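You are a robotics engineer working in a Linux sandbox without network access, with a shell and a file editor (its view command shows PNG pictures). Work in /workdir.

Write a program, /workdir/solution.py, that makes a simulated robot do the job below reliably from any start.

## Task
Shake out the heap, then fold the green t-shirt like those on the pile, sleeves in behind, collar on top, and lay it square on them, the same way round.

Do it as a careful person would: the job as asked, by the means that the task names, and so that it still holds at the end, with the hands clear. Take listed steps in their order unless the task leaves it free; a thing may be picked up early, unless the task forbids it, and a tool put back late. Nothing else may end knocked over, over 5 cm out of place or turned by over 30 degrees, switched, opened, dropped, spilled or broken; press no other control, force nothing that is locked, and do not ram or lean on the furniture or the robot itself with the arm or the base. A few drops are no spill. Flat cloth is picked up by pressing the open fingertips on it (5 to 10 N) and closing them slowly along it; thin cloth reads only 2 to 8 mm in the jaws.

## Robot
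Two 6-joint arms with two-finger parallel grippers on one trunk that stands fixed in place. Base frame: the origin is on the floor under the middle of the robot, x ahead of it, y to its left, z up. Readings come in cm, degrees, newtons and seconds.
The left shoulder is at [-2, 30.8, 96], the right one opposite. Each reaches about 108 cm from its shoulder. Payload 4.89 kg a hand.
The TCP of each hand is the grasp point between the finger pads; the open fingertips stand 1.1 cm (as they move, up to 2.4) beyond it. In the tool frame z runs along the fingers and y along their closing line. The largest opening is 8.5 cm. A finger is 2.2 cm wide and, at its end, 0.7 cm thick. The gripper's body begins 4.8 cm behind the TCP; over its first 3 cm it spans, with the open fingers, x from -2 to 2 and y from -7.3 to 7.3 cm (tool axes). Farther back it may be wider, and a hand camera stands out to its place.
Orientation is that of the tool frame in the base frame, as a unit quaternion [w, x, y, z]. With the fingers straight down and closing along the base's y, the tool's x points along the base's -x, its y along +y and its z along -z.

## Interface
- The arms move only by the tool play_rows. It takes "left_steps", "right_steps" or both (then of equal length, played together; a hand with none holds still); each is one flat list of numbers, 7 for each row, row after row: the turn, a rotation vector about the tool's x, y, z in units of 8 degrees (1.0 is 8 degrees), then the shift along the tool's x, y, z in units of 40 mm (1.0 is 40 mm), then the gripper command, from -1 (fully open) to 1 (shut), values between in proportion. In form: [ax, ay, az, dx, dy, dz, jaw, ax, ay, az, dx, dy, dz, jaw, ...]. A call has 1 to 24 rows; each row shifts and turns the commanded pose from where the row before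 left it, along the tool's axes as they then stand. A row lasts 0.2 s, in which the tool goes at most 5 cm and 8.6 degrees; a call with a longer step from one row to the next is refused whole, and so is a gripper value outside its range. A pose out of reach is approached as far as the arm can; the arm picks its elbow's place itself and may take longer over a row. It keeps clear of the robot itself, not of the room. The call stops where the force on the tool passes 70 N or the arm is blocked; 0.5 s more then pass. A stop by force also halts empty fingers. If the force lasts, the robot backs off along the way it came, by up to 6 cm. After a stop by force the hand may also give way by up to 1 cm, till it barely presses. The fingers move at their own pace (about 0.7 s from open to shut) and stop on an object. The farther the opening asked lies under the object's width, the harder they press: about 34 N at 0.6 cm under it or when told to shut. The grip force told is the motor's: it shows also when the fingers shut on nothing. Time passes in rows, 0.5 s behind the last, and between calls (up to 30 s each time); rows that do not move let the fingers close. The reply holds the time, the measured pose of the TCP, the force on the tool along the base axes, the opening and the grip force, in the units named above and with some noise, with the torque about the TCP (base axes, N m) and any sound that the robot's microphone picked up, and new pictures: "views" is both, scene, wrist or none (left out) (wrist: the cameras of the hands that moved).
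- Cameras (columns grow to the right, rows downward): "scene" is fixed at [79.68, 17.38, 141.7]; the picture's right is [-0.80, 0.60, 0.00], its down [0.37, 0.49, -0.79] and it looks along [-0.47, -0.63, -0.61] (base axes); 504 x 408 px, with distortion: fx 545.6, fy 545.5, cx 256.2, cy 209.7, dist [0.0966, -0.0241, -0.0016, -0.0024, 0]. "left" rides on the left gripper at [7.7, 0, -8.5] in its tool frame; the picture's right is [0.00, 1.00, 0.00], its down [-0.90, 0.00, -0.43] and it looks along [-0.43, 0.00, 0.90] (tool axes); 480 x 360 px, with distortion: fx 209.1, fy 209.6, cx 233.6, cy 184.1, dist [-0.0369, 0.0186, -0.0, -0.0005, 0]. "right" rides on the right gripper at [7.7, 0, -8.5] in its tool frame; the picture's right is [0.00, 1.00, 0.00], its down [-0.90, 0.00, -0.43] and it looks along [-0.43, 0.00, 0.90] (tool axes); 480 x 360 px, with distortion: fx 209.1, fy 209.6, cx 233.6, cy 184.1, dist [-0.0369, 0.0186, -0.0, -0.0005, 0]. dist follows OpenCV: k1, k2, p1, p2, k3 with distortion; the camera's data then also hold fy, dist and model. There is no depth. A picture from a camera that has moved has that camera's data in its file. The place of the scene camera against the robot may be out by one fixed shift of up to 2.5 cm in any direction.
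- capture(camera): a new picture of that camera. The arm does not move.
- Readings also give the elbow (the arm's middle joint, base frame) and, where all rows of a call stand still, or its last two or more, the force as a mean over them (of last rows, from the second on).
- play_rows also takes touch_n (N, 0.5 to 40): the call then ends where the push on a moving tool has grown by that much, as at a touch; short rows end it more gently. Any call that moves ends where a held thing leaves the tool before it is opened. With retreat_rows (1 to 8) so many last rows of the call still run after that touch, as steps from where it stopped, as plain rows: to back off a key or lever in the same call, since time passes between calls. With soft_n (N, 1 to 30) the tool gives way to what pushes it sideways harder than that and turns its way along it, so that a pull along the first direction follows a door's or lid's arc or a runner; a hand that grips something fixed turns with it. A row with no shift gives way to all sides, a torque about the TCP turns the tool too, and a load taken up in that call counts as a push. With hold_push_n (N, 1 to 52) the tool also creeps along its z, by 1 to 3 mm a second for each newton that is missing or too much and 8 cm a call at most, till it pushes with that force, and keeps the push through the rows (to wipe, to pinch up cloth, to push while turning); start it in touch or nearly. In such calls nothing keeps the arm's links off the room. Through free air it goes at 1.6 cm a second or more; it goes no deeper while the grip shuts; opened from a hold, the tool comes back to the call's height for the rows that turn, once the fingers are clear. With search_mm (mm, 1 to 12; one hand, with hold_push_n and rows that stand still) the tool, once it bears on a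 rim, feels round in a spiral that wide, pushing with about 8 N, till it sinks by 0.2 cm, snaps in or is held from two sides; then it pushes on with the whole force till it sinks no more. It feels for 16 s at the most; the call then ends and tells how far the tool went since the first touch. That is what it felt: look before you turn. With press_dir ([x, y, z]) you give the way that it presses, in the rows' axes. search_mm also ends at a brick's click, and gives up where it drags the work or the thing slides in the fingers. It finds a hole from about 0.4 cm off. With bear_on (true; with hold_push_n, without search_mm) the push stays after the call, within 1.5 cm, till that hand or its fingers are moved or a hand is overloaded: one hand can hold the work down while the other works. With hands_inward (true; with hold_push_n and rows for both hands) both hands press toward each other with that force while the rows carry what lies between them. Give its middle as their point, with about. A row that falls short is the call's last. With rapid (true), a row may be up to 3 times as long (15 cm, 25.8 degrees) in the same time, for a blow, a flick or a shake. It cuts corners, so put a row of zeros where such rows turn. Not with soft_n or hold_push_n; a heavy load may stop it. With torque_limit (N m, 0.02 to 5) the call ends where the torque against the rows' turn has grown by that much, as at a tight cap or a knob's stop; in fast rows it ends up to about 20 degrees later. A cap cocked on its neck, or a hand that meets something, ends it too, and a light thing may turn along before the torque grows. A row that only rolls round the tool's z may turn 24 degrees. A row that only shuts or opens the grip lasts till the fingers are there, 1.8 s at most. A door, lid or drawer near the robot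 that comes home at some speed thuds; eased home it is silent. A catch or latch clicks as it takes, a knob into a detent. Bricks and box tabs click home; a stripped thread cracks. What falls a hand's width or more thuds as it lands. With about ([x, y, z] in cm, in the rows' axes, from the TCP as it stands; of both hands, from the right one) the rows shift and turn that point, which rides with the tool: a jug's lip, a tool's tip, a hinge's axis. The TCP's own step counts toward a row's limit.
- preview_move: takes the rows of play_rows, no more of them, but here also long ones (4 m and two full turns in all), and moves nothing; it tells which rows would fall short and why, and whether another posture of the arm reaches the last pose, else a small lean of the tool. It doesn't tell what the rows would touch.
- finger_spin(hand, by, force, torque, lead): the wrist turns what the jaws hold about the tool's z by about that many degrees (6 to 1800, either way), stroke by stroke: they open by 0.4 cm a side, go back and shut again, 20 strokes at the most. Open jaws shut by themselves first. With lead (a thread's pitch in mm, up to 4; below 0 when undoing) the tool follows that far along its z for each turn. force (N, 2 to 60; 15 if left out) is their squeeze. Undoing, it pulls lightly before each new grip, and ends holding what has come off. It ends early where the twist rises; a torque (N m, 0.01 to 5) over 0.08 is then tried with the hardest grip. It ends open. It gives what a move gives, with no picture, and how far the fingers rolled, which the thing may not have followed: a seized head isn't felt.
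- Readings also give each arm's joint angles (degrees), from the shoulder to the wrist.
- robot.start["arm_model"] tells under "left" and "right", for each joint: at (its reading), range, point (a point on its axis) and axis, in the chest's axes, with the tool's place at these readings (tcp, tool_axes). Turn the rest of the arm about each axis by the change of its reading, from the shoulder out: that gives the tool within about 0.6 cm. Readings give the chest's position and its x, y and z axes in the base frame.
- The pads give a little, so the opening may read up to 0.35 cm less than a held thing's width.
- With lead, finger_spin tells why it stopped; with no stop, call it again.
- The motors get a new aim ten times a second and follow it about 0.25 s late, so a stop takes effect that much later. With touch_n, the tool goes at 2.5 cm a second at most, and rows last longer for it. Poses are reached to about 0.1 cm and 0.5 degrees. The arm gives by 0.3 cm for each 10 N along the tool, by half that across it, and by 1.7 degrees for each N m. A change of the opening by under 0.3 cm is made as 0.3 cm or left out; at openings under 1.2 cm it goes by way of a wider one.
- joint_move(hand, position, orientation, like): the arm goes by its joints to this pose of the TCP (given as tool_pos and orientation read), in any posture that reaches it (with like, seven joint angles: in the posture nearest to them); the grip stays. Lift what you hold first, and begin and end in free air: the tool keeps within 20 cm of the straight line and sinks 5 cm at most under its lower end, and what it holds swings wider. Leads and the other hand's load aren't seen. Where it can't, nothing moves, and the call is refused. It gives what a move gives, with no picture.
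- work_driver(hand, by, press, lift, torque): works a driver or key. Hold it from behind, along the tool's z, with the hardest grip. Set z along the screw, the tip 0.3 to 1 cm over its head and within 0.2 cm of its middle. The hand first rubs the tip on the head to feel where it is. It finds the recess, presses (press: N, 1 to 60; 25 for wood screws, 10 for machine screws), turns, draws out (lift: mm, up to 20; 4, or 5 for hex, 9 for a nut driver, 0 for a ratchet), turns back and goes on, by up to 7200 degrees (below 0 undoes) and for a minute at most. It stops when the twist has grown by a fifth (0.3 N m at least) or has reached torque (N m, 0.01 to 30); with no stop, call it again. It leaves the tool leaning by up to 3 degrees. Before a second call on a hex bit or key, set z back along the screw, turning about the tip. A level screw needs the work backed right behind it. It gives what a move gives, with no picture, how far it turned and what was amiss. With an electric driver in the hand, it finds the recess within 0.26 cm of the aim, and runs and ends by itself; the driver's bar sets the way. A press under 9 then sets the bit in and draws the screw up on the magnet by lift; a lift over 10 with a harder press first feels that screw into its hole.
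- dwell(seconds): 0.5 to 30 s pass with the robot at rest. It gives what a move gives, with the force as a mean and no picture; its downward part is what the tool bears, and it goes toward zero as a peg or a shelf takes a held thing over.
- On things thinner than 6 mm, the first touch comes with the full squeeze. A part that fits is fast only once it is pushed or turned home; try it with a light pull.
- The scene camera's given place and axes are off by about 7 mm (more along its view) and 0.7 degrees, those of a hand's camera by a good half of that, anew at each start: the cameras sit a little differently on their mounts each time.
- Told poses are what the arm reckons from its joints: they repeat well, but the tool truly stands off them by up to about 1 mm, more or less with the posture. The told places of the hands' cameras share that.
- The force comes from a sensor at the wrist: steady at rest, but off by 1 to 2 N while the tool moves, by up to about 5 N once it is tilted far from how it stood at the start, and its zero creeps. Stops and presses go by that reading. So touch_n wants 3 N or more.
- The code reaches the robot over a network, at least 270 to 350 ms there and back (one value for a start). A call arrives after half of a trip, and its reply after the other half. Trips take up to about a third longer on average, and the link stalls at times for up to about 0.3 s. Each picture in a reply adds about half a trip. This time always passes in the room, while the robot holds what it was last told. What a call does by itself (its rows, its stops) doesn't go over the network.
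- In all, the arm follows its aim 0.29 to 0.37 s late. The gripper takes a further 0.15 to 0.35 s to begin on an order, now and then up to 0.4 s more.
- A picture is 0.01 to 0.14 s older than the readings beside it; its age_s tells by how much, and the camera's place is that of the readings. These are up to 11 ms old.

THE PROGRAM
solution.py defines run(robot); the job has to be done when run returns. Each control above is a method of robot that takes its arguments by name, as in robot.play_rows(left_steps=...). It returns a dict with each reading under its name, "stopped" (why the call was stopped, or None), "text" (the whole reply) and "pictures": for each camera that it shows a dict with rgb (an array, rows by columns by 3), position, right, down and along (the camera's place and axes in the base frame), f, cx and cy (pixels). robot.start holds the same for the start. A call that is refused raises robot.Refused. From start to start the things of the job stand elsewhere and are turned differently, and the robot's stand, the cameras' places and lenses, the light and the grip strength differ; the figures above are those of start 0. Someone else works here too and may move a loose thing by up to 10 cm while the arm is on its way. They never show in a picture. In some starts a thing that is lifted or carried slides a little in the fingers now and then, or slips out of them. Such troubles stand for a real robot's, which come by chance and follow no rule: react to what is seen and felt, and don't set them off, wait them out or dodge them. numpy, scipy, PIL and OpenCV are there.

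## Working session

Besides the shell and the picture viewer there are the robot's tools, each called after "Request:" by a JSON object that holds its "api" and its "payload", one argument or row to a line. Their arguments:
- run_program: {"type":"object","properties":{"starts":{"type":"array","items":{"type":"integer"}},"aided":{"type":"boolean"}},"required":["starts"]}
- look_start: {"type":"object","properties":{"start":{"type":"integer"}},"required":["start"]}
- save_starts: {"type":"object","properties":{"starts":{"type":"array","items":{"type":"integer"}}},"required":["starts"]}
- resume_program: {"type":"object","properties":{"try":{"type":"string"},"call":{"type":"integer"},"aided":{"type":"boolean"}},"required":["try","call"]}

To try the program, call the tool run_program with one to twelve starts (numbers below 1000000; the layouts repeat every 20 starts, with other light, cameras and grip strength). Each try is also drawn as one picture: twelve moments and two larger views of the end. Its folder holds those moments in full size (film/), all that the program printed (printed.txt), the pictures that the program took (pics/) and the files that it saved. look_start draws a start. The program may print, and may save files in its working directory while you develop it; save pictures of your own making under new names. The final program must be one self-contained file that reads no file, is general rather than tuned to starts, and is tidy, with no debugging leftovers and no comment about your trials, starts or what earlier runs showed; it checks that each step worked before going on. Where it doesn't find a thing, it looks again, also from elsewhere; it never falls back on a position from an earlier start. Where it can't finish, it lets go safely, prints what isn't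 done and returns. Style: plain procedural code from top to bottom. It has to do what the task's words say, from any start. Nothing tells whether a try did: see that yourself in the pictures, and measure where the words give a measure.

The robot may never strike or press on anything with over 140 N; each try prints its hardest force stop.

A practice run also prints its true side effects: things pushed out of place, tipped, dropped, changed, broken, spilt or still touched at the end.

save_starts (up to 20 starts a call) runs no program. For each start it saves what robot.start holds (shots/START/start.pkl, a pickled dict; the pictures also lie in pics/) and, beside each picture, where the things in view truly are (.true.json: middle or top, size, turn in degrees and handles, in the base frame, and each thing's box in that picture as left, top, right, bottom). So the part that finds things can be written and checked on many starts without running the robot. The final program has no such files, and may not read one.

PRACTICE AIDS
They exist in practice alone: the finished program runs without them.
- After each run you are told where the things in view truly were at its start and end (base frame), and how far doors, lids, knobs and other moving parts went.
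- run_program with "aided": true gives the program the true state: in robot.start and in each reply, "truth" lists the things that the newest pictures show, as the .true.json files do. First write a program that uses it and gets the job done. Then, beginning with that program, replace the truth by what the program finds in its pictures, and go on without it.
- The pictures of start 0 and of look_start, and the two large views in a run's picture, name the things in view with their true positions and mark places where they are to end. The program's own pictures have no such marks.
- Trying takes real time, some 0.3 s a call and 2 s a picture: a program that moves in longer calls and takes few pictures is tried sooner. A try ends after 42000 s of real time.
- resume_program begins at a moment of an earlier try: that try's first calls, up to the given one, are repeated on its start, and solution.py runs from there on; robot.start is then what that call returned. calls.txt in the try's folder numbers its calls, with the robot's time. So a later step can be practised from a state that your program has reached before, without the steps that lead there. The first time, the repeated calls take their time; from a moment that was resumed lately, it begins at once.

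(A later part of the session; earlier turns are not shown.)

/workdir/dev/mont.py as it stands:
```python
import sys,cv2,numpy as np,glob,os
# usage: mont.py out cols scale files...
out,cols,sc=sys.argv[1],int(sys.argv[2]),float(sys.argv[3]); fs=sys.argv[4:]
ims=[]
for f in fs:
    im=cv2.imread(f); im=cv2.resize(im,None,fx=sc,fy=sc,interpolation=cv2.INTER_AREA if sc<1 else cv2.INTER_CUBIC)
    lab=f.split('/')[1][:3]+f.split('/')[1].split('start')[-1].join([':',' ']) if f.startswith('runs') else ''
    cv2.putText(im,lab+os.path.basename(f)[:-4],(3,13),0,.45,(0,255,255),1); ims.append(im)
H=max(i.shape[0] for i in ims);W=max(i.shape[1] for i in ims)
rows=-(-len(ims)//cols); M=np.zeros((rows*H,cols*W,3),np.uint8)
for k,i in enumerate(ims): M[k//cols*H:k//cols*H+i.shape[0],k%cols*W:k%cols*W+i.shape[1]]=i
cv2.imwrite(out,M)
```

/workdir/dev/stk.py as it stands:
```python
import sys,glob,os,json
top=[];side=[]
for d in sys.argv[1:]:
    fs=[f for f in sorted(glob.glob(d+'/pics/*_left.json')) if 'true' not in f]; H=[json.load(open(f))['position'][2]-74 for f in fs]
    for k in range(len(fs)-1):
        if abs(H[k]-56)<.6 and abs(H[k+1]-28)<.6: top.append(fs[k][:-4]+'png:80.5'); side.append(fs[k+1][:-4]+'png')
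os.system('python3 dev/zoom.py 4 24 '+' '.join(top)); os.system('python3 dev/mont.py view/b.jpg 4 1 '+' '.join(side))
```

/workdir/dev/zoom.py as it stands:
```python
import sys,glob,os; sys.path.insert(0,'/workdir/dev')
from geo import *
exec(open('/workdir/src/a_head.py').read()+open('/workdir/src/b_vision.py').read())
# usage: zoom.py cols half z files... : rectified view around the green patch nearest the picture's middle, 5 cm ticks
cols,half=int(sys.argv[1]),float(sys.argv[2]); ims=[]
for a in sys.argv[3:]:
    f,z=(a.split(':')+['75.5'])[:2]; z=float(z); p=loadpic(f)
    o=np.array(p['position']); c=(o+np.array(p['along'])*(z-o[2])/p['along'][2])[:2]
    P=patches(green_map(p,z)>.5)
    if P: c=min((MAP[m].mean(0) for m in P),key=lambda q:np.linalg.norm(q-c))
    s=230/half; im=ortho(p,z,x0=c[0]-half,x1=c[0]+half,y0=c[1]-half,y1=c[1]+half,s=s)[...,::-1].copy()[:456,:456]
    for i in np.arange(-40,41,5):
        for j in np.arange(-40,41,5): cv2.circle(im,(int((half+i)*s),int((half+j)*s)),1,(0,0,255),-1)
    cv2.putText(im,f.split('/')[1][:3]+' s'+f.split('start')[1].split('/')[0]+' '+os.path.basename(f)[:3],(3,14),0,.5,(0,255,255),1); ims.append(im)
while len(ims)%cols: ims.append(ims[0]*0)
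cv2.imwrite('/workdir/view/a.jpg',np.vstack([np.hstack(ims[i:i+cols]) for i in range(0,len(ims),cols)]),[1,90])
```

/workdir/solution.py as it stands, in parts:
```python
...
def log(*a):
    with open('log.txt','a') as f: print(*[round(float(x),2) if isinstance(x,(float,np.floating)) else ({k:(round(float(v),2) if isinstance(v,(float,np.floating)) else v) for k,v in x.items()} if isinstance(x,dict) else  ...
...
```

```bash
cd /workdir && cp solution.py old/exp_037.py && cp old/clean_036.py solution.py && cat > dev/v20.py <<'E'
import sys,json,re,numpy as np,collections
np.set_printoptions(precision=1,suppress=True,linewidth=250,sign=' ',floatmode='fixed')
D=collections.OrderedDict(); ds=sys.argv[1:]
for n,d in enumerate(ds):
    for l in open(d+'/x.jsonl'):
        r=json.loads(l); t=r['t']; L,R=np.array(r['L']),np.array(r['R']); a=np.radians(r['a']); F=np.array([[np.sin(a),-np.cos(a),0],[np.cos(a),np.sin(a),0],[0,0,1]])
        C=(np.array(t['corners'])-L)@F.T; tag=r['tag']
        c=C[np.argmax(C[:,1]+(.5*C[:,0] if 'laid' in tag else .3*C[:,0]-.3*C[:,2]))]; nk=(np.array(t['neck'])-R)@F.T
        if tag.startswith('F_') and tag not in('F_pre','F_turn'): tag='F'
        D.setdefault(tag,np.full((len(ds),6),np.nan))[n]=[*c,*nk]
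for j,nm in ((0,'corner fwd'),(1,'corner lat'),(2,'corner z'),(3,'neck fwd'),(4,'neck lat')):
    print('%-10s'%nm,*['%5s'%d.split('start')[1] for d in ds])
    for k,v in D.items():
        if j!=2 or k in('level0','A','B'): print('%-10s'%k,*['%5.1f'%x for x in v[:,j]],'| %5.1f'%np.nanmean(v[:,j]))
for d in ds:
    s=open(d+'/log.txt').read(); print(d[5:],re.findall(r'BEST (\S+)',s),re.findall(r'T stacked.*top ([\d.]+)',s),re.findall(r'\n   neck.*',s)[-1:],np.array([-float(x) for x in re.findall(r'\(np.float64\((-3[\d.]+)\)',re.findall('HALF.*',s)[0])]))
E
python3 dev/v20.py runs/037_*; python3 dev/stk.py runs/037_*
```

```text
corner fwd  1146  1238  1271  1400  1700  1724  1747  1772  1863  1913  1925   885
level0       3.9   2.1   3.6   5.0   4.4   4.6  -0.2   6.2   0.2   5.4   5.2   2.8 |   3.6
level0b      3.7   2.2   3.2   5.0   4.3   4.6  -0.1   6.1   0.3   5.2   5.2   2.7 |   3.5
A            4.6   4.3   4.0   5.7   5.0   5.7   2.2   7.4   3.3   5.7   4.8   4.1 |   4.7
A_turn       1.0   1.5 -10.0   0.6 -10.3   0.9 -12.9  -8.8   0.3   1.5 -11.1 -11.7 |  -4.9
A_laid      20.3  20.6  21.1  18.9  20.9  20.6  19.9  20.3  19.8  20.9  20.7  21.6 |  20.5
B            6.3   5.6   2.5   7.0   4.2   6.9   5.2   2.7   3.4   5.5   3.3   4.5 |   4.8
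B_turn       0.9   0.5 -11.2   0.7   1.2   0.7   0.4 -10.9   0.3   0.8 -10.2   0.8 |  -2.2
B_laid      19.6  19.3  20.2  20.3  20.1  20.3  19.3  19.8  20.4  19.1  20.9  21.3 |  20.0
B2           4.5   5.5   3.2   5.7   4.2   4.3   5.2   3.8   2.9   5.0   2.5   4.3 |   4.3
tw+          4.4   3.6   0.5   5.3   3.1   5.5   3.3   1.9   2.9   4.0   2.4   3.3 |   3.4
tw-          5.4   5.2   6.3   5.6   5.0   1.7   5.9   7.2   4.4   5.1   4.5   6.5 |   5.2
B3           4.9   5.5   4.4   5.9   4.8   5.1   5.4   4.6   3.4   5.3   2.3   4.7 |   4.7
pi+          6.9   7.4   7.3   7.9   7.6   7.0   7.7   7.3   5.9   6.4   4.9   7.5 |   7.0
pi-          3.2   3.9   2.7   4.3   3.0   3.7   4.1   3.2   2.0   2.8  -0.3   3.0 |   3.0
lean35       4.0   4.5   4.7   5.0   4.3   0.8   4.2   4.2   2.5   3.3   1.2   4.3 |   3.6
lean-6       5.9   3.8   4.2   5.4   6.2   5.2   3.5   5.5   3.7   5.3   2.7   4.0 |   4.6
lean-22      5.5   3.4   4.3   5.2   5.6   4.8   3.3   5.6   3.4   5.4   3.1   4.6 |   4.5
B4           4.8   5.4   5.4   5.9   5.2   4.9   5.9   4.7   3.4   4.6   2.8   5.3 |   4.8
tilt3        4.8   5.1   4.5   6.0   5.6   0.1   5.1   4.7   0.3   5.6   2.7   5.0 |   4.1
narrow       4.9   5.2   5.5   5.9   4.6   5.1   5.4   4.4   3.4   4.3   2.9   5.1 |   4.7
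wide         5.0   5.4   5.3   6.2   5.4   5.2   5.6   4.9   3.9   4.9   2.9   5.3 |   5.0
F            5.7   3.2   2.4   5.2   4.0   4.5   3.1   2.2   0.3   4.4   1.4   2.7 |   3.3
F_pre        1.9   1.3   1.3   1.6   1.7   2.6   2.1   1.0   2.3   1.9   1.3  -7.0 |   1.0
F_turn       0.9 -11.6 -12.6   0.5   1.3   0.1 -11.5   0.2   0.3   0.9   0.6 -11.8 |  -3.5
corner lat  1146  1238  1271  1400  1700  1724  1747  1772  1863  1913  1925   885
level0       0.8   2.2   1.0  -0.4   1.6  -0.0   2.8   1.4   2.2   0.1   1.2   0.5 |   1.1
level0b      0.8   2.2   1.0  -0.4   1.6  -0.0   2.8   1.3   2.1   0.1   1.2   0.5 |   1.1
A            4.4   4.8   5.4   3.7   5.3   3.5   4.5   4.8   0.7   4.2   5.5   3.8 |   4.2
A_turn       2.4   2.4   1.3   2.0   2.3   3.0   0.7   2.7   2.3   2.3   0.7   0.8 |   1.9
A_laid       2.3   2.5   1.9   1.9   2.3   1.0   1.7   2.6  -1.1   1.4   1.8   0.0 |   1.5
B           -1.0   1.7   4.6   0.9   4.5  -1.5   1.5   5.6   0.4   1.0   6.0   3.3 |   2.3
B_turn       1.1   1.9   0.5   0.6   1.6   2.1   2.0   2.0   1.6   2.0   0.2   0.9 |   1.4
B_laid      -0.6   0.5   1.6  -2.4   1.4  -2.2   0.4   3.4  -0.7   0.1   1.3  -3.5 |  -0.1
B2           0.2   1.0   4.8   1.5   3.2  -0.7   1.1   4.7   1.4   0.7   6.3   3.2 |   2.3
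tw+          1.9   3.5   4.9   2.4   5.6   0.8   3.8   5.7   1.3   3.2   6.4   3.9 |   3.6
tw-         -2.1  -0.7   2.5  -0.6   0.5   2.0  -0.3   2.2   0.6  -0.5   5.4   0.6 |   0.8
B3           0.2   0.2   4.1   0.6   2.2  -1.5   1.0   4.5   1.2   0.3   6.2   2.9 |   1.8
pi+         -0.3   0.1   3.9   0.1   1.4  -1.5   1.3   4.7   1.2   1.1   6.2   2.5 |   1.7
pi-          0.6   0.8   4.3   1.3   2.9  -0.9   1.2   4.1   1.3   1.4   6.0   3.3 |   2.2
lean35      -1.3  -0.0   1.4   0.9   1.5   1.0  -0.5   1.4   1.5   0.5   6.4   2.7 |   1.3
lean-6       2.1   4.7   5.0   3.1   4.0   2.8   4.7   6.5   1.3   3.5   6.0   4.5 |   4.0
lean-22      3.3   5.7   6.0   4.1   5.5   3.8   5.7   7.4   2.2   4.6   6.1   5.2 |   5.0
B4          -0.6   0.3   2.7   1.2   1.5  -1.7   0.7   3.4   1.0   0.6   5.7   2.2 |   1.4
tilt3       -1.3  -0.4   1.4  -0.4   0.3   2.2   0.6   2.6   1.4  -1.2   3.8   1.1 |   0.8
narrow      -0.6   0.7   2.7   1.3   1.6  -1.5   0.4   3.7   1.6   1.0   6.2   2.6 |   1.6
wide        -0.7   0.1   2.6   0.4   1.2  -1.6   0.5   3.4   0.8   0.4   5.2   2.2 |   1.2
F            3.3   5.8   4.3   4.1   4.2  -1.4   6.0   5.8   1.4   2.4   6.5   4.4 |   3.9
F_pre        4.4   6.0   2.8   4.1   4.3   0.4   4.4   5.3   0.3   2.8   4.4   4.5 |   3.7
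F_turn       2.7   2.3   0.2   2.6   2.7   2.3   1.8   3.3   1.4   1.8   1.1   0.6 |   1.9
corner z    1146  1238  1271  1400  1700  1724  1747  1772  1863  1913  1925   885
level0     -34.3 -30.6 -34.6 -34.0 -35.6 -35.7  -2.1 -33.6  -1.9 -34.2 -35.2 -24.8 | -28.1
A          -35.3 -32.5 -34.4 -35.1 -35.2 -35.4 -31.5 -33.1 -34.3 -34.0 -34.9 -36.7 | -34.4
B          -35.2 -34.2 -36.9 -35.9 -34.7 -36.3 -33.9 -35.0 -33.8 -35.6 -34.3 -37.3 | -35.2
neck fwd    1146  1238  1271  1400  1700  1724  1747  1772  1863  1913  1925   885
level0       2.5   1.7   3.0   4.0   5.2   1.1   1.4   0.1   1.0   1.6   0.6   4.2 |   2.2
level0b      2.5   1.8   3.3   4.0   5.0   1.3   1.6   0.3   1.0   1.7   0.8   4.4 |   2.3
A            1.6   1.6   2.3   2.4   3.1   1.5   1.9   0.0   1.5   1.3   1.1   2.2 |   1.7
A_turn       3.3   5.1   5.1   4.0   5.4   4.1   4.7   2.8   5.9   4.1   4.0   5.4 |   4.5
A_laid       9.0   6.9   7.0   7.1   6.7   8.2   8.6   5.4  11.1   7.9   7.8   6.4 |   7.7
B            2.3   2.3   2.9   2.3   3.7   2.0   2.2  -0.1   1.6   1.7   1.2   3.7 |   2.1
B_turn       3.5   4.9   4.8   4.1   5.0   4.0   4.6   2.3   4.5   3.9   3.8   5.2 |   4.2
B_laid       9.7   7.7   6.7   9.7   8.0   8.1   8.6   7.2  10.8   8.7   7.7   7.2 |   8.3
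B2           2.2   1.8   3.0   2.3   3.1   2.3   2.3  -0.5   1.7   1.6   1.2   1.6 |   1.9
tw+          2.1   1.9   3.1   2.3   2.8   1.9   2.1  -0.3   1.6   1.6   1.2   1.8 |   1.8
tw-          2.1   1.9   3.1   2.3   2.9   1.9   2.1  -0.2   1.7   1.6   1.4   1.7 |   1.9
B3           2.2   1.9   3.0   2.3   3.0   2.0   2.2  -0.3   1.8   1.7   1.3   1.8 |   1.9
pi+          2.1   1.6   2.9   2.2   2.9   1.7   2.0  -0.3   1.8   1.6   1.2   1.7 |   1.8
pi-          2.2   2.0   3.1   2.4   3.2   2.0   2.3  -0.2   1.8   1.7   1.3   1.8 |   2.0
lean35       2.1   1.7   3.1   2.3   2.6   1.8   2.0  -0.3   1.7   1.6   1.3   1.7 |   1.8
lean-6       2.1   1.8   3.0   2.3   3.0   1.9   2.0  -0.4   1.8   1.6   1.3   1.8 |   1.8
lean-22      1.8   1.8   2.7   2.1   2.8   1.6   1.8  -0.3   1.5   1.6   1.2   1.6 |   1.7
B4           2.2   2.0   3.2   2.4   3.1   2.0   2.2  -0.3   1.7   1.6   1.7   1.9 |   2.0
tilt3        2.6   2.4   3.9   3.1   4.3   3.8   3.6   0.3   2.6   1.9   2.0   2.7 |   2.8
narrow       2.5   1.8   3.4   2.5   2.8   2.5   2.8  -0.0   2.1   1.9   1.5   2.2 |   2.2
wide         2.2   1.9   2.8   2.1   2.6   1.9   2.0  -0.2   2.3   1.8   1.5   1.7 |   1.9
F            1.8   1.8   3.1   2.0   2.7   3.6   1.8  -0.3   2.5   1.5   1.7   1.8 |   2.0
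F_pre        2.3   2.8   3.5   2.7   2.0   2.7   2.6   0.1   3.0   2.7   2.4   1.5 |   2.3
F_turn       2.9   3.8   4.7   3.9   5.2   4.2   4.4   2.9   3.0   3.9   3.6   5.0 |   4.0
neck lat    1146  1238  1271  1400  1700  1724  1747  1772  1863  1913  1925   885
level0      -2.3  -3.0  -3.0  -2.7  -2.9  -4.3  -3.8  -0.5  -1.5  -3.2  -3.0  -3.3 |  -2.8
level0b     -2.3  -3.1  -3.0  -2.7  -3.0  -4.3  -3.7  -0.8  -1.5  -3.2  -3.0  -3.2 |  -2.8
A           -1.6  -3.3  -3.2  -2.6  -3.7  -3.8  -4.0  -1.8  -3.2  -2.8  -3.1  -4.5 |  -3.1
A_turn      -1.9  -2.6  -2.6  -2.6  -2.3  -3.6  -3.0  -2.8  -2.5  -2.5  -3.0  -3.4 |  -2.7
A_laid      -2.8  -3.2  -4.2  -3.3  -4.2  -4.7  -4.8  -2.8  -3.7  -3.5  -3.9  -5.1 |  -3.9
B           -1.6  -3.4  -3.4  -2.5  -3.2  -3.9  -3.9  -1.5  -3.5  -2.7  -2.9  -3.9 |  -3.0
B_turn      -1.7  -2.7  -2.7  -2.4  -2.5  -3.3  -3.4  -2.6  -2.8  -2.5  -3.0  -3.5 |  -2.8
B_laid      -2.2  -3.9  -4.7  -2.6  -3.4  -4.8  -4.6  -2.2  -2.1  -2.8  -3.9  -4.0 |  -3.4
B2          -1.6  -3.4  -3.3  -2.6  -3.4  -3.6  -4.0  -1.4  -3.1  -2.8  -2.8  -3.4 |  -2.9
tw+         -1.6  -3.4  -3.3  -2.5  -3.3  -3.8  -4.0  -1.4  -3.2  -2.7  -2.8  -3.4 |  -3.0
tw-         -1.5  -3.3  -3.4  -2.5  -3.2  -3.7  -3.9  -1.4  -3.2  -2.6  -2.9  -3.3 |  -2.9
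B3          -1.6  -3.4  -3.4  -2.6  -3.3  -3.9  -4.0  -1.5  -3.2  -2.8  -2.9  -3.5 |  -3.0
pi+         -1.5  -3.3  -3.3  -2.5  -3.2  -3.7  -4.0  -1.4  -3.1  -2.6  -2.8  -3.4 |  -2.9
pi-         -1.7  -3.4  -3.3  -2.5  -3.3  -3.8  -4.0  -1.5  -3.1  -2.7  -3.0  -3.5 |  -3.0
lean35      -1.3  -3.1  -3.3  -2.2  -3.2  -3.5  -3.8  -1.4  -3.0  -2.4  -2.8  -3.4 |  -2.8
lean-6      -1.7  -3.4  -3.2  -2.7  -3.4  -3.9  -4.1  -1.4  -3.2  -2.7  -3.1  -3.6 |  -3.0
lean-22     -1.5  -3.0  -2.9  -2.3  -3.1  -3.7  -3.6  -1.1  -3.1  -2.3  -2.9  -3.3 |  -2.7
B4          -1.6  -3.4  -3.5  -2.6  -3.3  -3.8  -4.1  -1.5  -3.2  -2.8  -3.1  -3.5 |  -3.0
tilt3       -2.1  -2.6  -2.6  -2.9  -3.2  -3.7  -4.1  -1.4  -3.0  -3.2  -3.5  -3.3 |  -3.0
narrow      -1.9  -3.1  -3.8  -2.8  -4.1  -4.2  -4.0  -1.4  -3.4  -3.1  -3.2  -3.7 |  -3.2
wide        -1.6  -3.1  -3.4  -2.3  -3.1  -3.7  -3.9  -1.5  -3.4  -2.5  -3.0  -3.3 |  -2.9
F           -1.4  -2.9  -3.5  -2.4  -3.4  -3.8  -3.7  -1.4  -2.9  -2.7  -2.8  -3.5 |  -2.9
F_pre       -1.3  -3.0  -3.5  -2.0  -3.4  -4.4  -3.7  -1.6  -2.6  -2.5  -2.8  -3.2 |  -2.8
F_turn      -2.0  -2.5  -3.0  -1.8  -2.1  -3.4  -3.4  -2.7  -2.4  -2.6  -3.1  -3.6 |  -2.7
037_start1146 ['lean-22'] ['83.4'] ['\n   neck [-0.96 -0.09] turn -1.25 out [-1.4  -0.29] [ 0.82 -0.35] rough 0.12'] [ 33.1  33.2  33.0  32.9  32.9]
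037_start1238 ['lean-22'] ['83.3'] ['\n   neck [-0.28 -1.18] turn -1.38 out [-2.83 -0.63] [1.44 0.29] rough 4.62'] [ 33.8  34.2  34.6  34.7  34.5]
037_start1271 ['tw+'] ['83.0'] [] [ 34.4  34.4  34.6  34.5  34.2]
037_start1400 ['lean-22'] ['83.6'] ['\n   neck [-1.19 -0.03] turn -1.13 out [-1.01 -0.67] [ 0.17 -0.09] rough 2.5'] [ 33.6  33.8  33.9  33.5  33.2]
037_start1700 ['tw+'] ['83.1'] ['\n   neck [-0.05 -0.13] turn -2.58 out [-1.72  0.24] [1.56 1.02] rough 0.75'] [ 34.1  34.5  34.7  34.5  34.3]
037_start1724 ['tilt3'] ['84.3'] ['\n   neck [ 0.36 -0.71] turn -2.32 out [ 0.27 -0.54] [2.08 0.08] rough 1.75'] [ 34.5  34.5  34.4  33.9  33.7]
037_start1747 ['lean-22'] ['87.1'] [] [ 34.6  34.8  34.7  34.4  34.3]
037_start1772 ['tw+'] ['83.2'] ['\n   neck [-0.07 -1.05] turn -2.02 out [-2.12 -0.77] [1.11 0.43] rough 1.06'] [ 34.1  34.2  34.3  34.5  34.5]
037_start1863 ['tilt3'] ['83.2'] ['\n   neck [0.81 0.23] turn -2.43 out [-0.3  -0.33] [1.75 3.07] rough 8.88'] [ 35.3  34.9  34.2  33.5  32.7]
037_start1913 ['tw+'] ['83.0'] ['\n   neck [-0.13 -0.23] turn -0.05 out [-1.18 -0.39] [ 1.36 -0.22] rough 0.5'] [ 33.8  34.1  34.5  34.7  34.7]
037_start1925 ['lean35'] ['83.9'] ['\n   neck [-0.23 -0.01] turn 1.19 out [-0.78 -0.69] [1.22 1.39] rough 10.88'] [ 33.8  34.2  34.6  34.4  34.2]
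037_start885 ['tw+'] ['82.7'] ['\n   neck [ 0.44 -1.29] turn -4.87 out [-0.19 -0.48] [2.18 0.58] rough 0.69'] [ 34.3  34.5  34.8  35.2  35.0]
```

View /workdir/view/a.jpg

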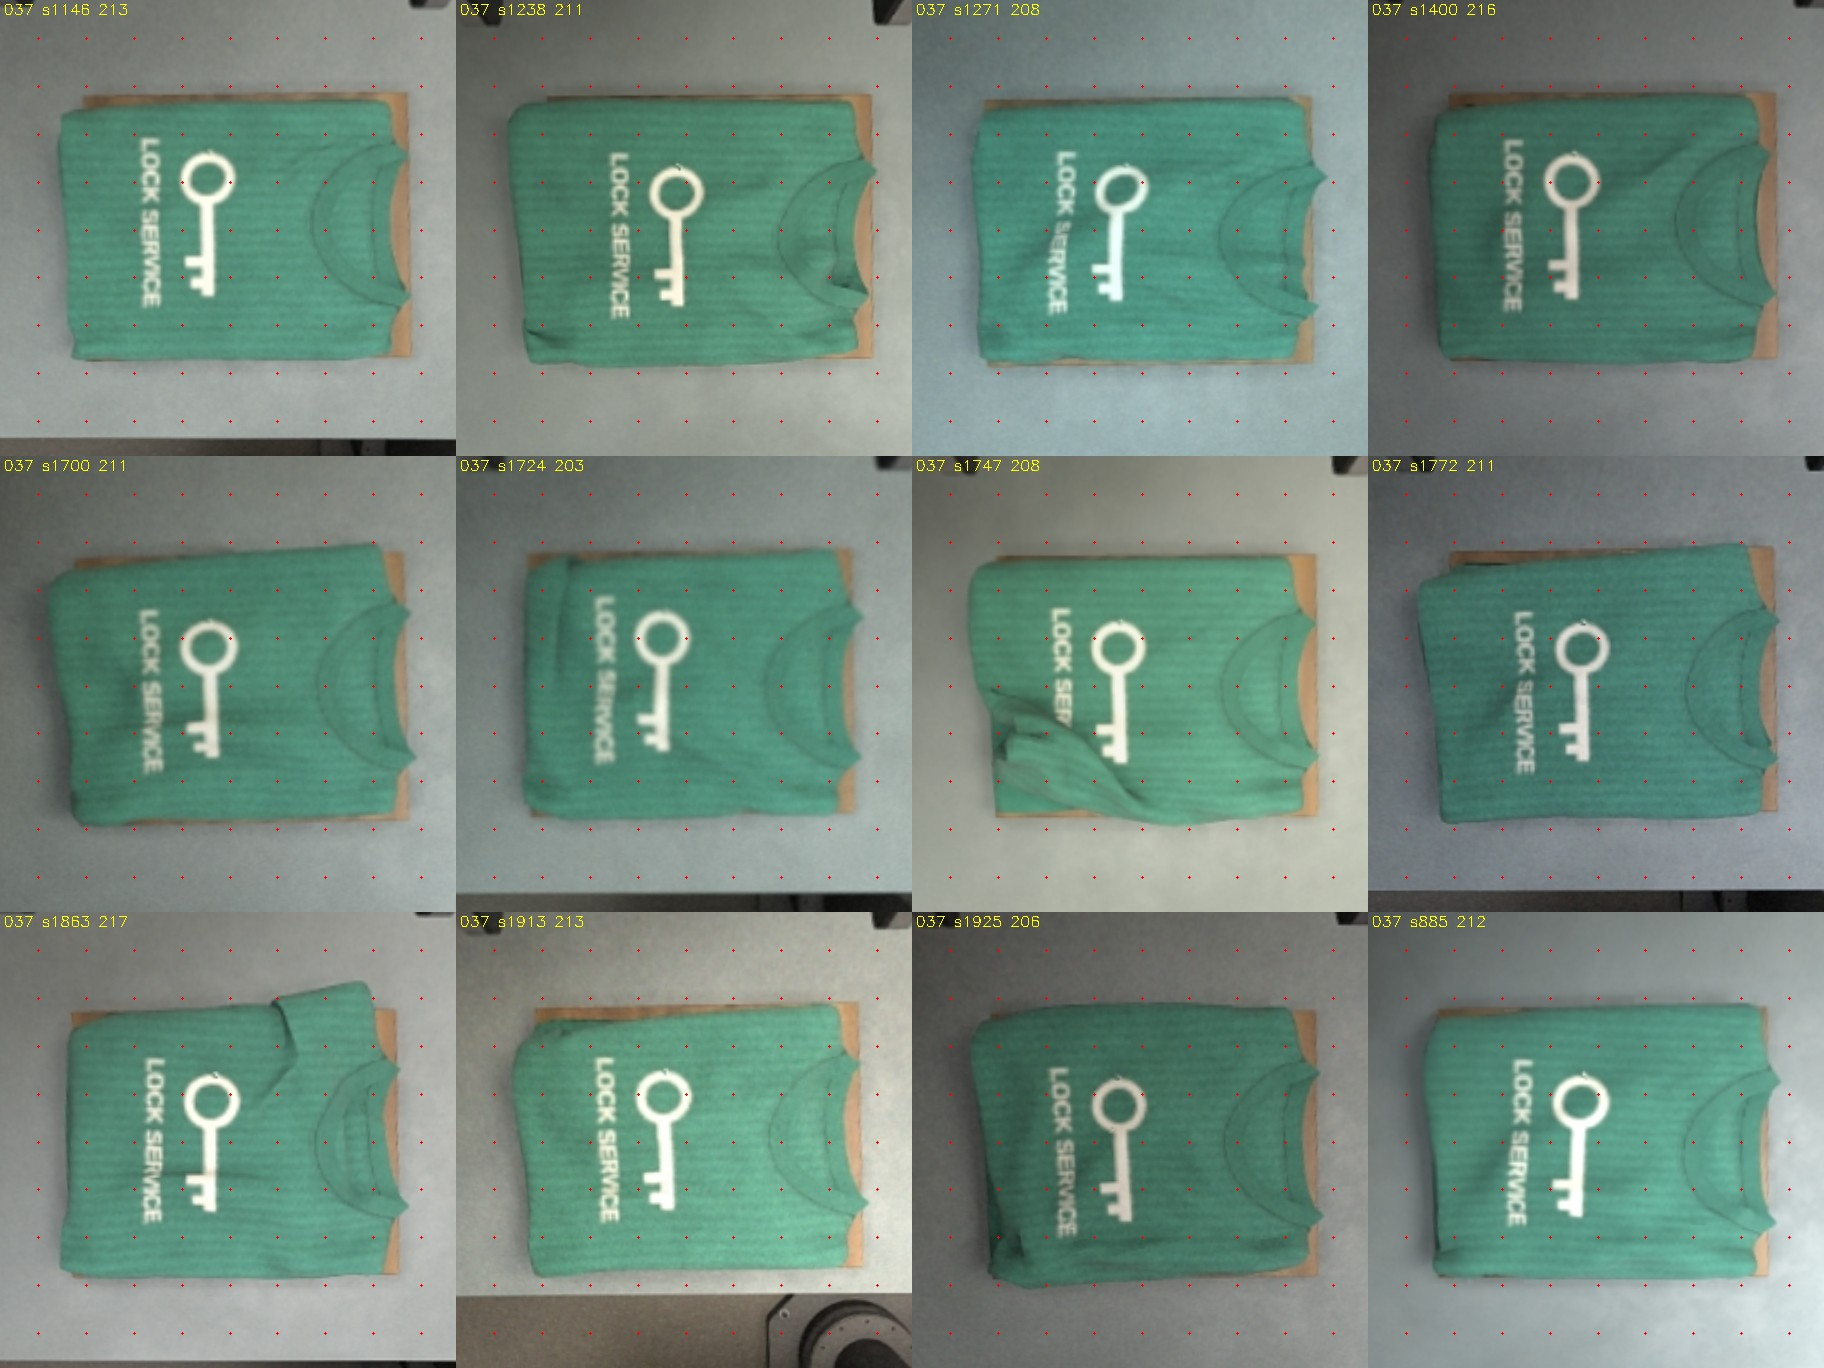

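```bash
cd /workdir && cat > dev/v21.py <<'E'
import sys,json,re,ast,numpy as np
np.set_printoptions(precision=1,suppress=True,linewidth=250,sign=' ',floatmode='fixed')
for tag in ('A_laid','B_laid','final'):
  R=[]
  for d in sys.argv[1:]:
    rs={json.loads(l)['tag']:json.loads(l) for l in open(d+'/x.jsonl')}; r=rs.get(tag,rs['A']); t=r['t']
    if tag=='final':
        l=re.findall('T stacked.*',open(d+'/log.txt').read())[0]; t=dict(corners=ast.literal_eval(l.split('corners ')[1]),own_corners=ast.literal_eval(l.split('own ')[1].split(' neck')[0]),neck=ast.literal_eval(re.findall(r'neck (\[.*?\])',l)[0]))
    a=np.radians(r['pile'][2]); F=np.array([[np.cos(a),np.sin(a)],[-np.sin(a),np.cos(a)]]); f=lambda q:(np.array(q)[...,:2]-r['pile'][:2])@F.T
    C=f(t['corners']); v=np.concatenate([C[np.argmax(C[:,1]-C[:,0])],C[np.argmax(C[:,1]+C[:,0])],f(t['own_corners'])[0],f(t['own_corners'])[3],f(t['neck'])]); R.append(v)
    print(tag,'%5s'%d.split('start')[1],'foldfar',v[:2],'shfar',v[2:4],'hemfar',v[4:6],'slfar',v[6:8],'neck',v[8:])
  print('   median',np.median(R,0))
E
python3 dev/v21.py runs/037_*; grep -h '^STACK\|^FRONT' runs/037_*/log.txt | sed 's/np.float..//g' | grep -o '^[A-Z]*\|((0\.[0-9]*), ([0-9.]*), ([0-9.]*))\|((1.0), ([0-9.]*), ([0-9.]*))' | paste - - | tr '\n' ' '; grep '^STACK\|^FRONT\|^  pile' runs/037_start1271/log.txt | sed 's/np.float..//g' | cut -c1-260; grep -h -i 'stop\|short' runs/037_*/log.txt | cut -c1-150 | sort | uniq -c | head -20; grep -h '^laid' runs/037_*/log.txt | cut -c1-200
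R=runs/036_start1837/pics; python3 dev/zoom.py 4 30 $R/135_left.png:76 $R/142_left.png:78.8 $R/145_left.png:76 $R/161_left.png:80.5 $R/164_left.png:80.5 $R/179_left.png:80.5 $R/193_left.png:80.5 $R/213_left.png:80.5 $R/252_left.png:80.5 $R/290_left.png:80.5 $R/328_left.png:80.5 $R/366_left.png:80.5
```

```text
A_laid  1146 foldfar [-16.7  15.5] shfar [ 16.8  16.0] hemfar [13.3 -0.4] slfar [ 5.0 -5.8] neck [ 16.5   4.3]
A_laid  1238 foldfar [-17.6  16.0] shfar [ 16.7  15.7] hemfar [ 9.5 -0.4] slfar [ 4.7 -4.0] neck [ 15.7   2.3]
A_laid  1271 foldfar [-16.7  16.4] shfar [ 16.6  15.5] hemfar [ 12.1   1.4] slfar [ 5.0 -3.1] neck [ 16.5   2.2]
A_laid  1400 foldfar [-16.5  14.3] shfar [ 16.6  15.6] hemfar [13.7 -1.1] slfar [ 4.5 -5.7] neck [ 16.3   2.5]
A_laid  1700 foldfar [-17.4  16.1] shfar [ 16.5  15.4] hemfar [ 9.9 -0.8] slfar [ 4.6 -4.8] neck [ 16.2   2.0]
A_laid  1724 foldfar [-16.3  16.0] shfar [ 16.1  15.8] hemfar [ 11.9   0.5] slfar [ 5.2 -4.8] neck [ 16.6   3.6]
A_laid  1747 foldfar [-17.0  15.5] shfar [ 16.5  16.2] hemfar [ 13.1   1.2] slfar [ 4.3 -4.8] neck [ 16.4   4.1]
A_laid  1772 foldfar [-17.7  15.7] shfar [ 15.7  15.5] hemfar [ 9.7  0.5] slfar [ 3.7 -3.8] neck [ 15.3   0.8]
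A_laid  1863 foldfar [-14.5  15.0] shfar [ 14.3  18.7] hemfar [ 16.5   6.7] slfar [ 7.5 -1.7] neck [ 14.8   6.5]
A_laid  1913 foldfar [-16.3  16.3] shfar [ 16.0  16.2] hemfar [11.2 -1.6] slfar [ 5.2 -6.1] neck [ 16.2   3.2]
A_laid  1925 foldfar [-16.8  15.9] shfar [ 16.7  15.4] hemfar [11.6 -0.2] slfar [ 3.7 -3.8] neck [ 16.5   3.3]
A_laid   885 foldfar [-15.1  16.6] shfar [ 17.6  16.1] hemfar [ 12.6   0.2] slfar [ 6.9 -4.2] neck [ 16.9   1.5]
   median [-16.7  15.9  16.6  15.7  12.0   0.0   4.8  -4.5  16.3   2.8]
B_laid  1146 foldfar [-14.1  14.8] shfar [ 16.4  16.2] hemfar [14.0 -1.2] slfar [ 4.7 -5.7] neck [ 15.9   5.1]
B_laid  1238 foldfar [-15.7  14.7] shfar [ 17.3  16.4] hemfar [ 9.8 -0.9] slfar [ 4.8 -4.5] neck [ 16.5   3.1]
B_laid  1271 foldfar [-16.5  15.4] shfar [ 17.0  16.0] hemfar [ 13.1   1.5] slfar [ 6.2 -4.6] neck [ 16.9   1.8]
B_laid  1400 foldfar [-12.4  15.4] shfar [ 16.0  16.8] hemfar [14.0 -0.3] slfar [ 4.2 -5.3] neck [ 15.5   4.9]
B_laid  1700 foldfar [-16.4  15.3] shfar [ 15.5  16.0] hemfar [10.0 -0.2] slfar [ 3.9 -5.1] neck [ 15.2   3.2]
B_laid  1724 foldfar [-13.1  15.7] shfar [ 16.6  15.9] hemfar [ 12.4   0.4] slfar [ 4.8 -5.6] neck [ 16.5   3.7]
B_laid  1747 foldfar [-15.8  14.7] shfar [ 16.4  16.0] hemfar [ 13.5   1.2] slfar [ 4.1 -4.7] neck [ 16.3   4.1]
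B_laid  1772 foldfar [-18.2  15.4] shfar [ 15.9  15.6] hemfar [ 10.2   0.8] slfar [ 4.2 -4.4] neck [ 14.8   2.6]
B_laid  1863 foldfar [-14.6  15.8] shfar [ 15.7  17.8] hemfar [ 16.2   6.6] slfar [ 7.6 -3.6] neck [ 13.0   6.3]
B_laid  1913 foldfar [-15.4  14.3] shfar [ 16.4  15.5] hemfar [11.6 -1.1] slfar [ 4.3 -6.4] neck [ 15.3   4.0]
B_laid  1925 foldfar [-16.3  16.3] shfar [ 15.3  16.2] hemfar [12.1 -0.6] slfar [ 2.8 -3.7] neck [ 16.5   3.2]
B_laid   885 foldfar [-11.4  16.4] shfar [ 16.9  16.2] hemfar [ 12.6   0.5] slfar [ 6.8 -4.7] neck [ 15.9   2.3]
   median [-15.6  15.4  16.4  16.1  12.5   0.1   4.5  -4.7  15.9   3.4]
final  1146 foldfar [-16.7  12.7] shfar [ 16.4  13.4] hemfar [12.7 -1.0] slfar [ 4.4 -6.7] neck [ 16.9   0.2]
final  1238 foldfar [-17.8  13.6] shfar [ 15.8  13.5] hemfar [ 8.5 -0.2] slfar [ 4.1 -5.1] neck [16.6 -1.5]
final  1271 foldfar [-15.6  12.8] shfar [ 16.3  13.6] hemfar [ 13.9   1.3] slfar [ 6.7 -5.3] neck [17.4 -2.0]
final  1400 foldfar [-16.1  12.5] shfar [ 15.5  14.0] hemfar [13.4 -1.7] slfar [ 4.2 -6.1] neck [ 16.2   0.6]
final  1700 foldfar [-17.8  12.7] shfar [ 15.1  15.0] hemfar [ 9.9  0.3] slfar [ 3.9 -4.4] neck [17.0 -0.1]
final  1724 foldfar [-15.3  12.3] shfar [ 16.3  14.2] hemfar [ 12.4   1.0] slfar [ 5.2 -5.8] neck [17.2 -0.4]
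final  1747 foldfar [-17.4  13.3] shfar [ 15.4  13.8] hemfar [ 12.2   1.3] slfar [ 3.2 -4.9] neck [16.4 -0.6]
final  1772 foldfar [-18.6  11.3] shfar [ 15.1  14.7] hemfar [ 10.9   0.1] slfar [ 4.5 -4.7] neck [16.4 -0.9]
final  1863 foldfar [-14.8  13.0] shfar [ 14.9  17.1] hemfar [ 16.0   8.5] slfar [ 8.1 -2.2] neck [ 17.4   1.0]
final  1913 foldfar [-17.2  11.8] shfar [ 15.7  14.2] hemfar [11.9 -0.4] slfar [ 4.1 -6.0] neck [ 16.7   0.5]
final  1925 foldfar [-17.0  13.1] shfar [ 14.9  14.1] hemfar [11.6 -1.0] slfar [ 1.9 -3.4] neck [16.9 -0.2]
final   885 foldfar [-15.0  13.3] shfar [ 17.2  13.8] hemfar [ 12.8   0.4] slfar [ 7.0 -4.6] neck [17.7 -1.0]
   median [-16.8  12.8  15.6  14.1  12.3   0.2   4.3  -5.0  16.9  -0.3]
FRONT	((0.975), (0.3), (50.1141)) FRONT	((1.0), (0.025), (48.984276)) STACK	((1.0), (0.2), (49.829445)) FRONT	((1.0), (0.4), (46.404217)) FRONT	((1.0), (0.4), (50.146545)) STACK	((0.75), (0.25), (42.954338)) FRONT	((0.975), (0.35), (39.179634)) FRONT	((1.0), (0.3), (37.086113)) STACK	((0.7), (0.25), (33.571198)) FRONT	((1.0), (0.325), (52.5224)) FRONT	((1.0), (0.15), (54.567444)) STACK	((1.0), (0.275), (53.552963)) FRONT	((1.0), (0.375), (52.03314)) FRONT	((1.0), (0.25), (53.62613)) STACK	((0.975), (0.25), (47.275578)) FRONT	((1.0), (0.275), (46.317802)) FRONT	((1.0), (0.35), (46.57949)) STACK	((1.0), (0.3), (44.29734)) FRONT	((1.0), (0.275), (46.1537)) FRONT	((1.0), (0.325), (47.269188)) STACK	((0.5), (0.375), (41.374863)) FRONT	((1.0), (0.4), (52.86476)) FRONT	((1.0), (0.375), (53.275635)) STACK	((0.975), (0.15), (49.796326)) FRONT	((1.0), (0.325), (52.721485)) FRONT	((1.0), (0.375), (53.688187)) STACK	((0.9), (0.3), (51.195827)) FRONT	((1.0), (0.35), (56.506535)) FRONT	((1.0), (0.375), (54.93812)) STACK	((1.0), (0.275), (50.79624)) FRONT	((1.0), (0.475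), (52.564068)) FRONT	((0.975), (0.375), (53.704147)) STACK	((1.0), (0.15), (52.89907)) FRONT	((1.0), (0.375), (55.09271)) FRONT	((1.0), (0.225), (55.820503)) STACK	((1.0), (0.325), (50.60975))   pile {'middle': array([45.3 , 70.06]), 'angle': -7.7, 'size': array([34.73, 27.79]), 'fullness': 0.99} (array([62.5 , 67.66]), (-7.613221877869705)) ((0.95), (0.125), (38.32208)) ([45.7, 70.2, 77.8], -8.0)
  pile {'middle': array([65.78, 62.58]), 'angle': -38.56, 'size': array([34.77, 27.94]), 'fullness': 0.98} (array([79.13, 51.87]), (-38.67806854514171)) ((1.0), (0.175), (38.156155)) ([66.0, 62.4, 77.8], -39.0)
  pile {'middle': array([47.69, 87.59]), 'angle': -88.25, 'size': array([34.74, 27.68]), 'fullness': 0.99} (array([48.19, 70.25]), (-88.33690854458727)) ((0.975), (0.3), (37.210022)) ([47.5, 87.1, 77.8], -89.0)
FRONT (array([54.93, 62.28]), (92.656562256607)) ((0.975), (0.35), (39.179634)) [-0.07 -0.52]
FRONT (array([55.08, -4.25]), (-92.08707063180351)) ((1.0), (0.3), (37.086113)) [ 0.38 -0.05]
  pile {'middle': array([47.69, 87.59]), 'angle': -88.4, 'size': array([34.76, 27.67]), 'fullness': 0.99} (array([48.11, 70.23]), (-88.58820707245704)) ((0.975), (0.275), (37.292416)) ([47.5, 87.1, 77.8], -89.0)
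  pile {'middle': array([48.72, 53.06]), 'angle': -88.47, 'size': array([34.76, 27.68]), 'fullness': 0.99} (array([49.29, 35.76]), (-88.15210462046721)) ((0.95), (0.275), (38.623604)) ([48.5, 52.6, 77.8], -89.0)
STACK None ((0.7), (0.25), (33.571198)) ([48.5, 52.6, 77.8], -89.0)
laid t 403.6 | l [41.62, 59.26, 82.82] F[2.0, -2.7, 2.2] gap 0.72 g 10.4 j -125.1 | r [42.57, 30.77, 82.81] F[0.5, 3.2, 0.1] gap 0.64 g 19.6 j -40.2
laid t 415.5 | l [41.41, 59.27, 82.91] F[2.4, -2.4, 2.2] gap 0.55 g 43.2 j -125.5 | r [42.37, 31.76, 83.0] F[-0.3, 2.4, 0.7] gap 0.64 g 13.5 j -39.2
laid t 414.6 | l [37.52, 67.89, 83.1] F[1.3, -0.4, 1.2] gap 0.65 g 18.9 j -122.6 | r [38.24, 40.72, 83.01] F[0.8, 1.0, 1.8] gap 0.68 g 12.9 j -32.5
laid t 422.9 | l [41.63, 59.03, 83.08] F[2.4, -1.6, 1.2] gap 0.47 g 15.3 j -125.0 | r [42.32, 31.41, 82.92] F[-0.1, 1.0, 0.6] gap 0.7 g 18.2 j -39.3
laid t 413.7 | l [41.36, 58.07, 83.09] F[1.9, -0.7, 2.2] gap 0.48 g 38.0 j -109.8 | r [42.34, 31.37, 83.01] F[-0.1, 0.5, 1.4] gap 0.61 g 30.2 j -39.5
laid t 378.1 | l [41.84, 57.52, 83.05] F[2.0, -0.5, 1.0] gap 0.52 g 42.4 j -139.4 | r [42.67, 30.52, 82.99] F[2.2, 0.1, -0.3] gap 0.64 g 30.0 j -39.7
laid t 394.0 | l [41.55, 57.38, 83.29] F[1.7, -3.7, 3.6] gap 0.61 g 25.3 j -122.4 | r [42.46, 30.39, 83.09] F[0.2, 4.0, 1.0] gap 0.75 g 35.2 j -39.9
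laid t 399.6 | l [41.68, 57.42, 83.07] F[0.5, -1.3, 1.9] gap 0.62 g 34.8 j -109.1 | r [42.62, 29.82, 83.06] F[-0.1, 0.2, 0.2] gap 0.59 g 31.5 j -40.2
laid t 421.3 | l [37.54, 73.98, 83.05] F[0.3, -1.6, 0.0] gap 0.56 g 16.4 j -155.9 | r [38.41, 47.32, 82.96] F[-0.4, -0.4, 1.1] gap 0.72 g 14.3 j -30.6
laid t 433.7 | l [44.94, 57.44, 82.7] F[1.6, -2.2, 1.6] gap 0.64 g 17.6 j -105.6 | r [46.04, 29.62, 82.63] F[1.1, 1.0, 0.6] gap 0.72 g 21.6 j -42.7
laid t 385.5 | l [41.36, 57.69, 83.15] F[1.5, -1.0, 2.3] gap 0.55 g 17.7 j -150.1 | r [42.4, 30.29, 82.96] F[0.5, -0.1, 1.2] gap 0.65 g 13.9 j -39.5
laid t 409.1 | l [41.06, 59.12, 82.77] F[1.2, -0.3, 2.0] gap 0.59 g 15.2 j -111.9 | r [41.81, 32.17, 82.81] F[2.7, 0.4, 2.5] gap 0.65 g 28.6 j -38.1
```

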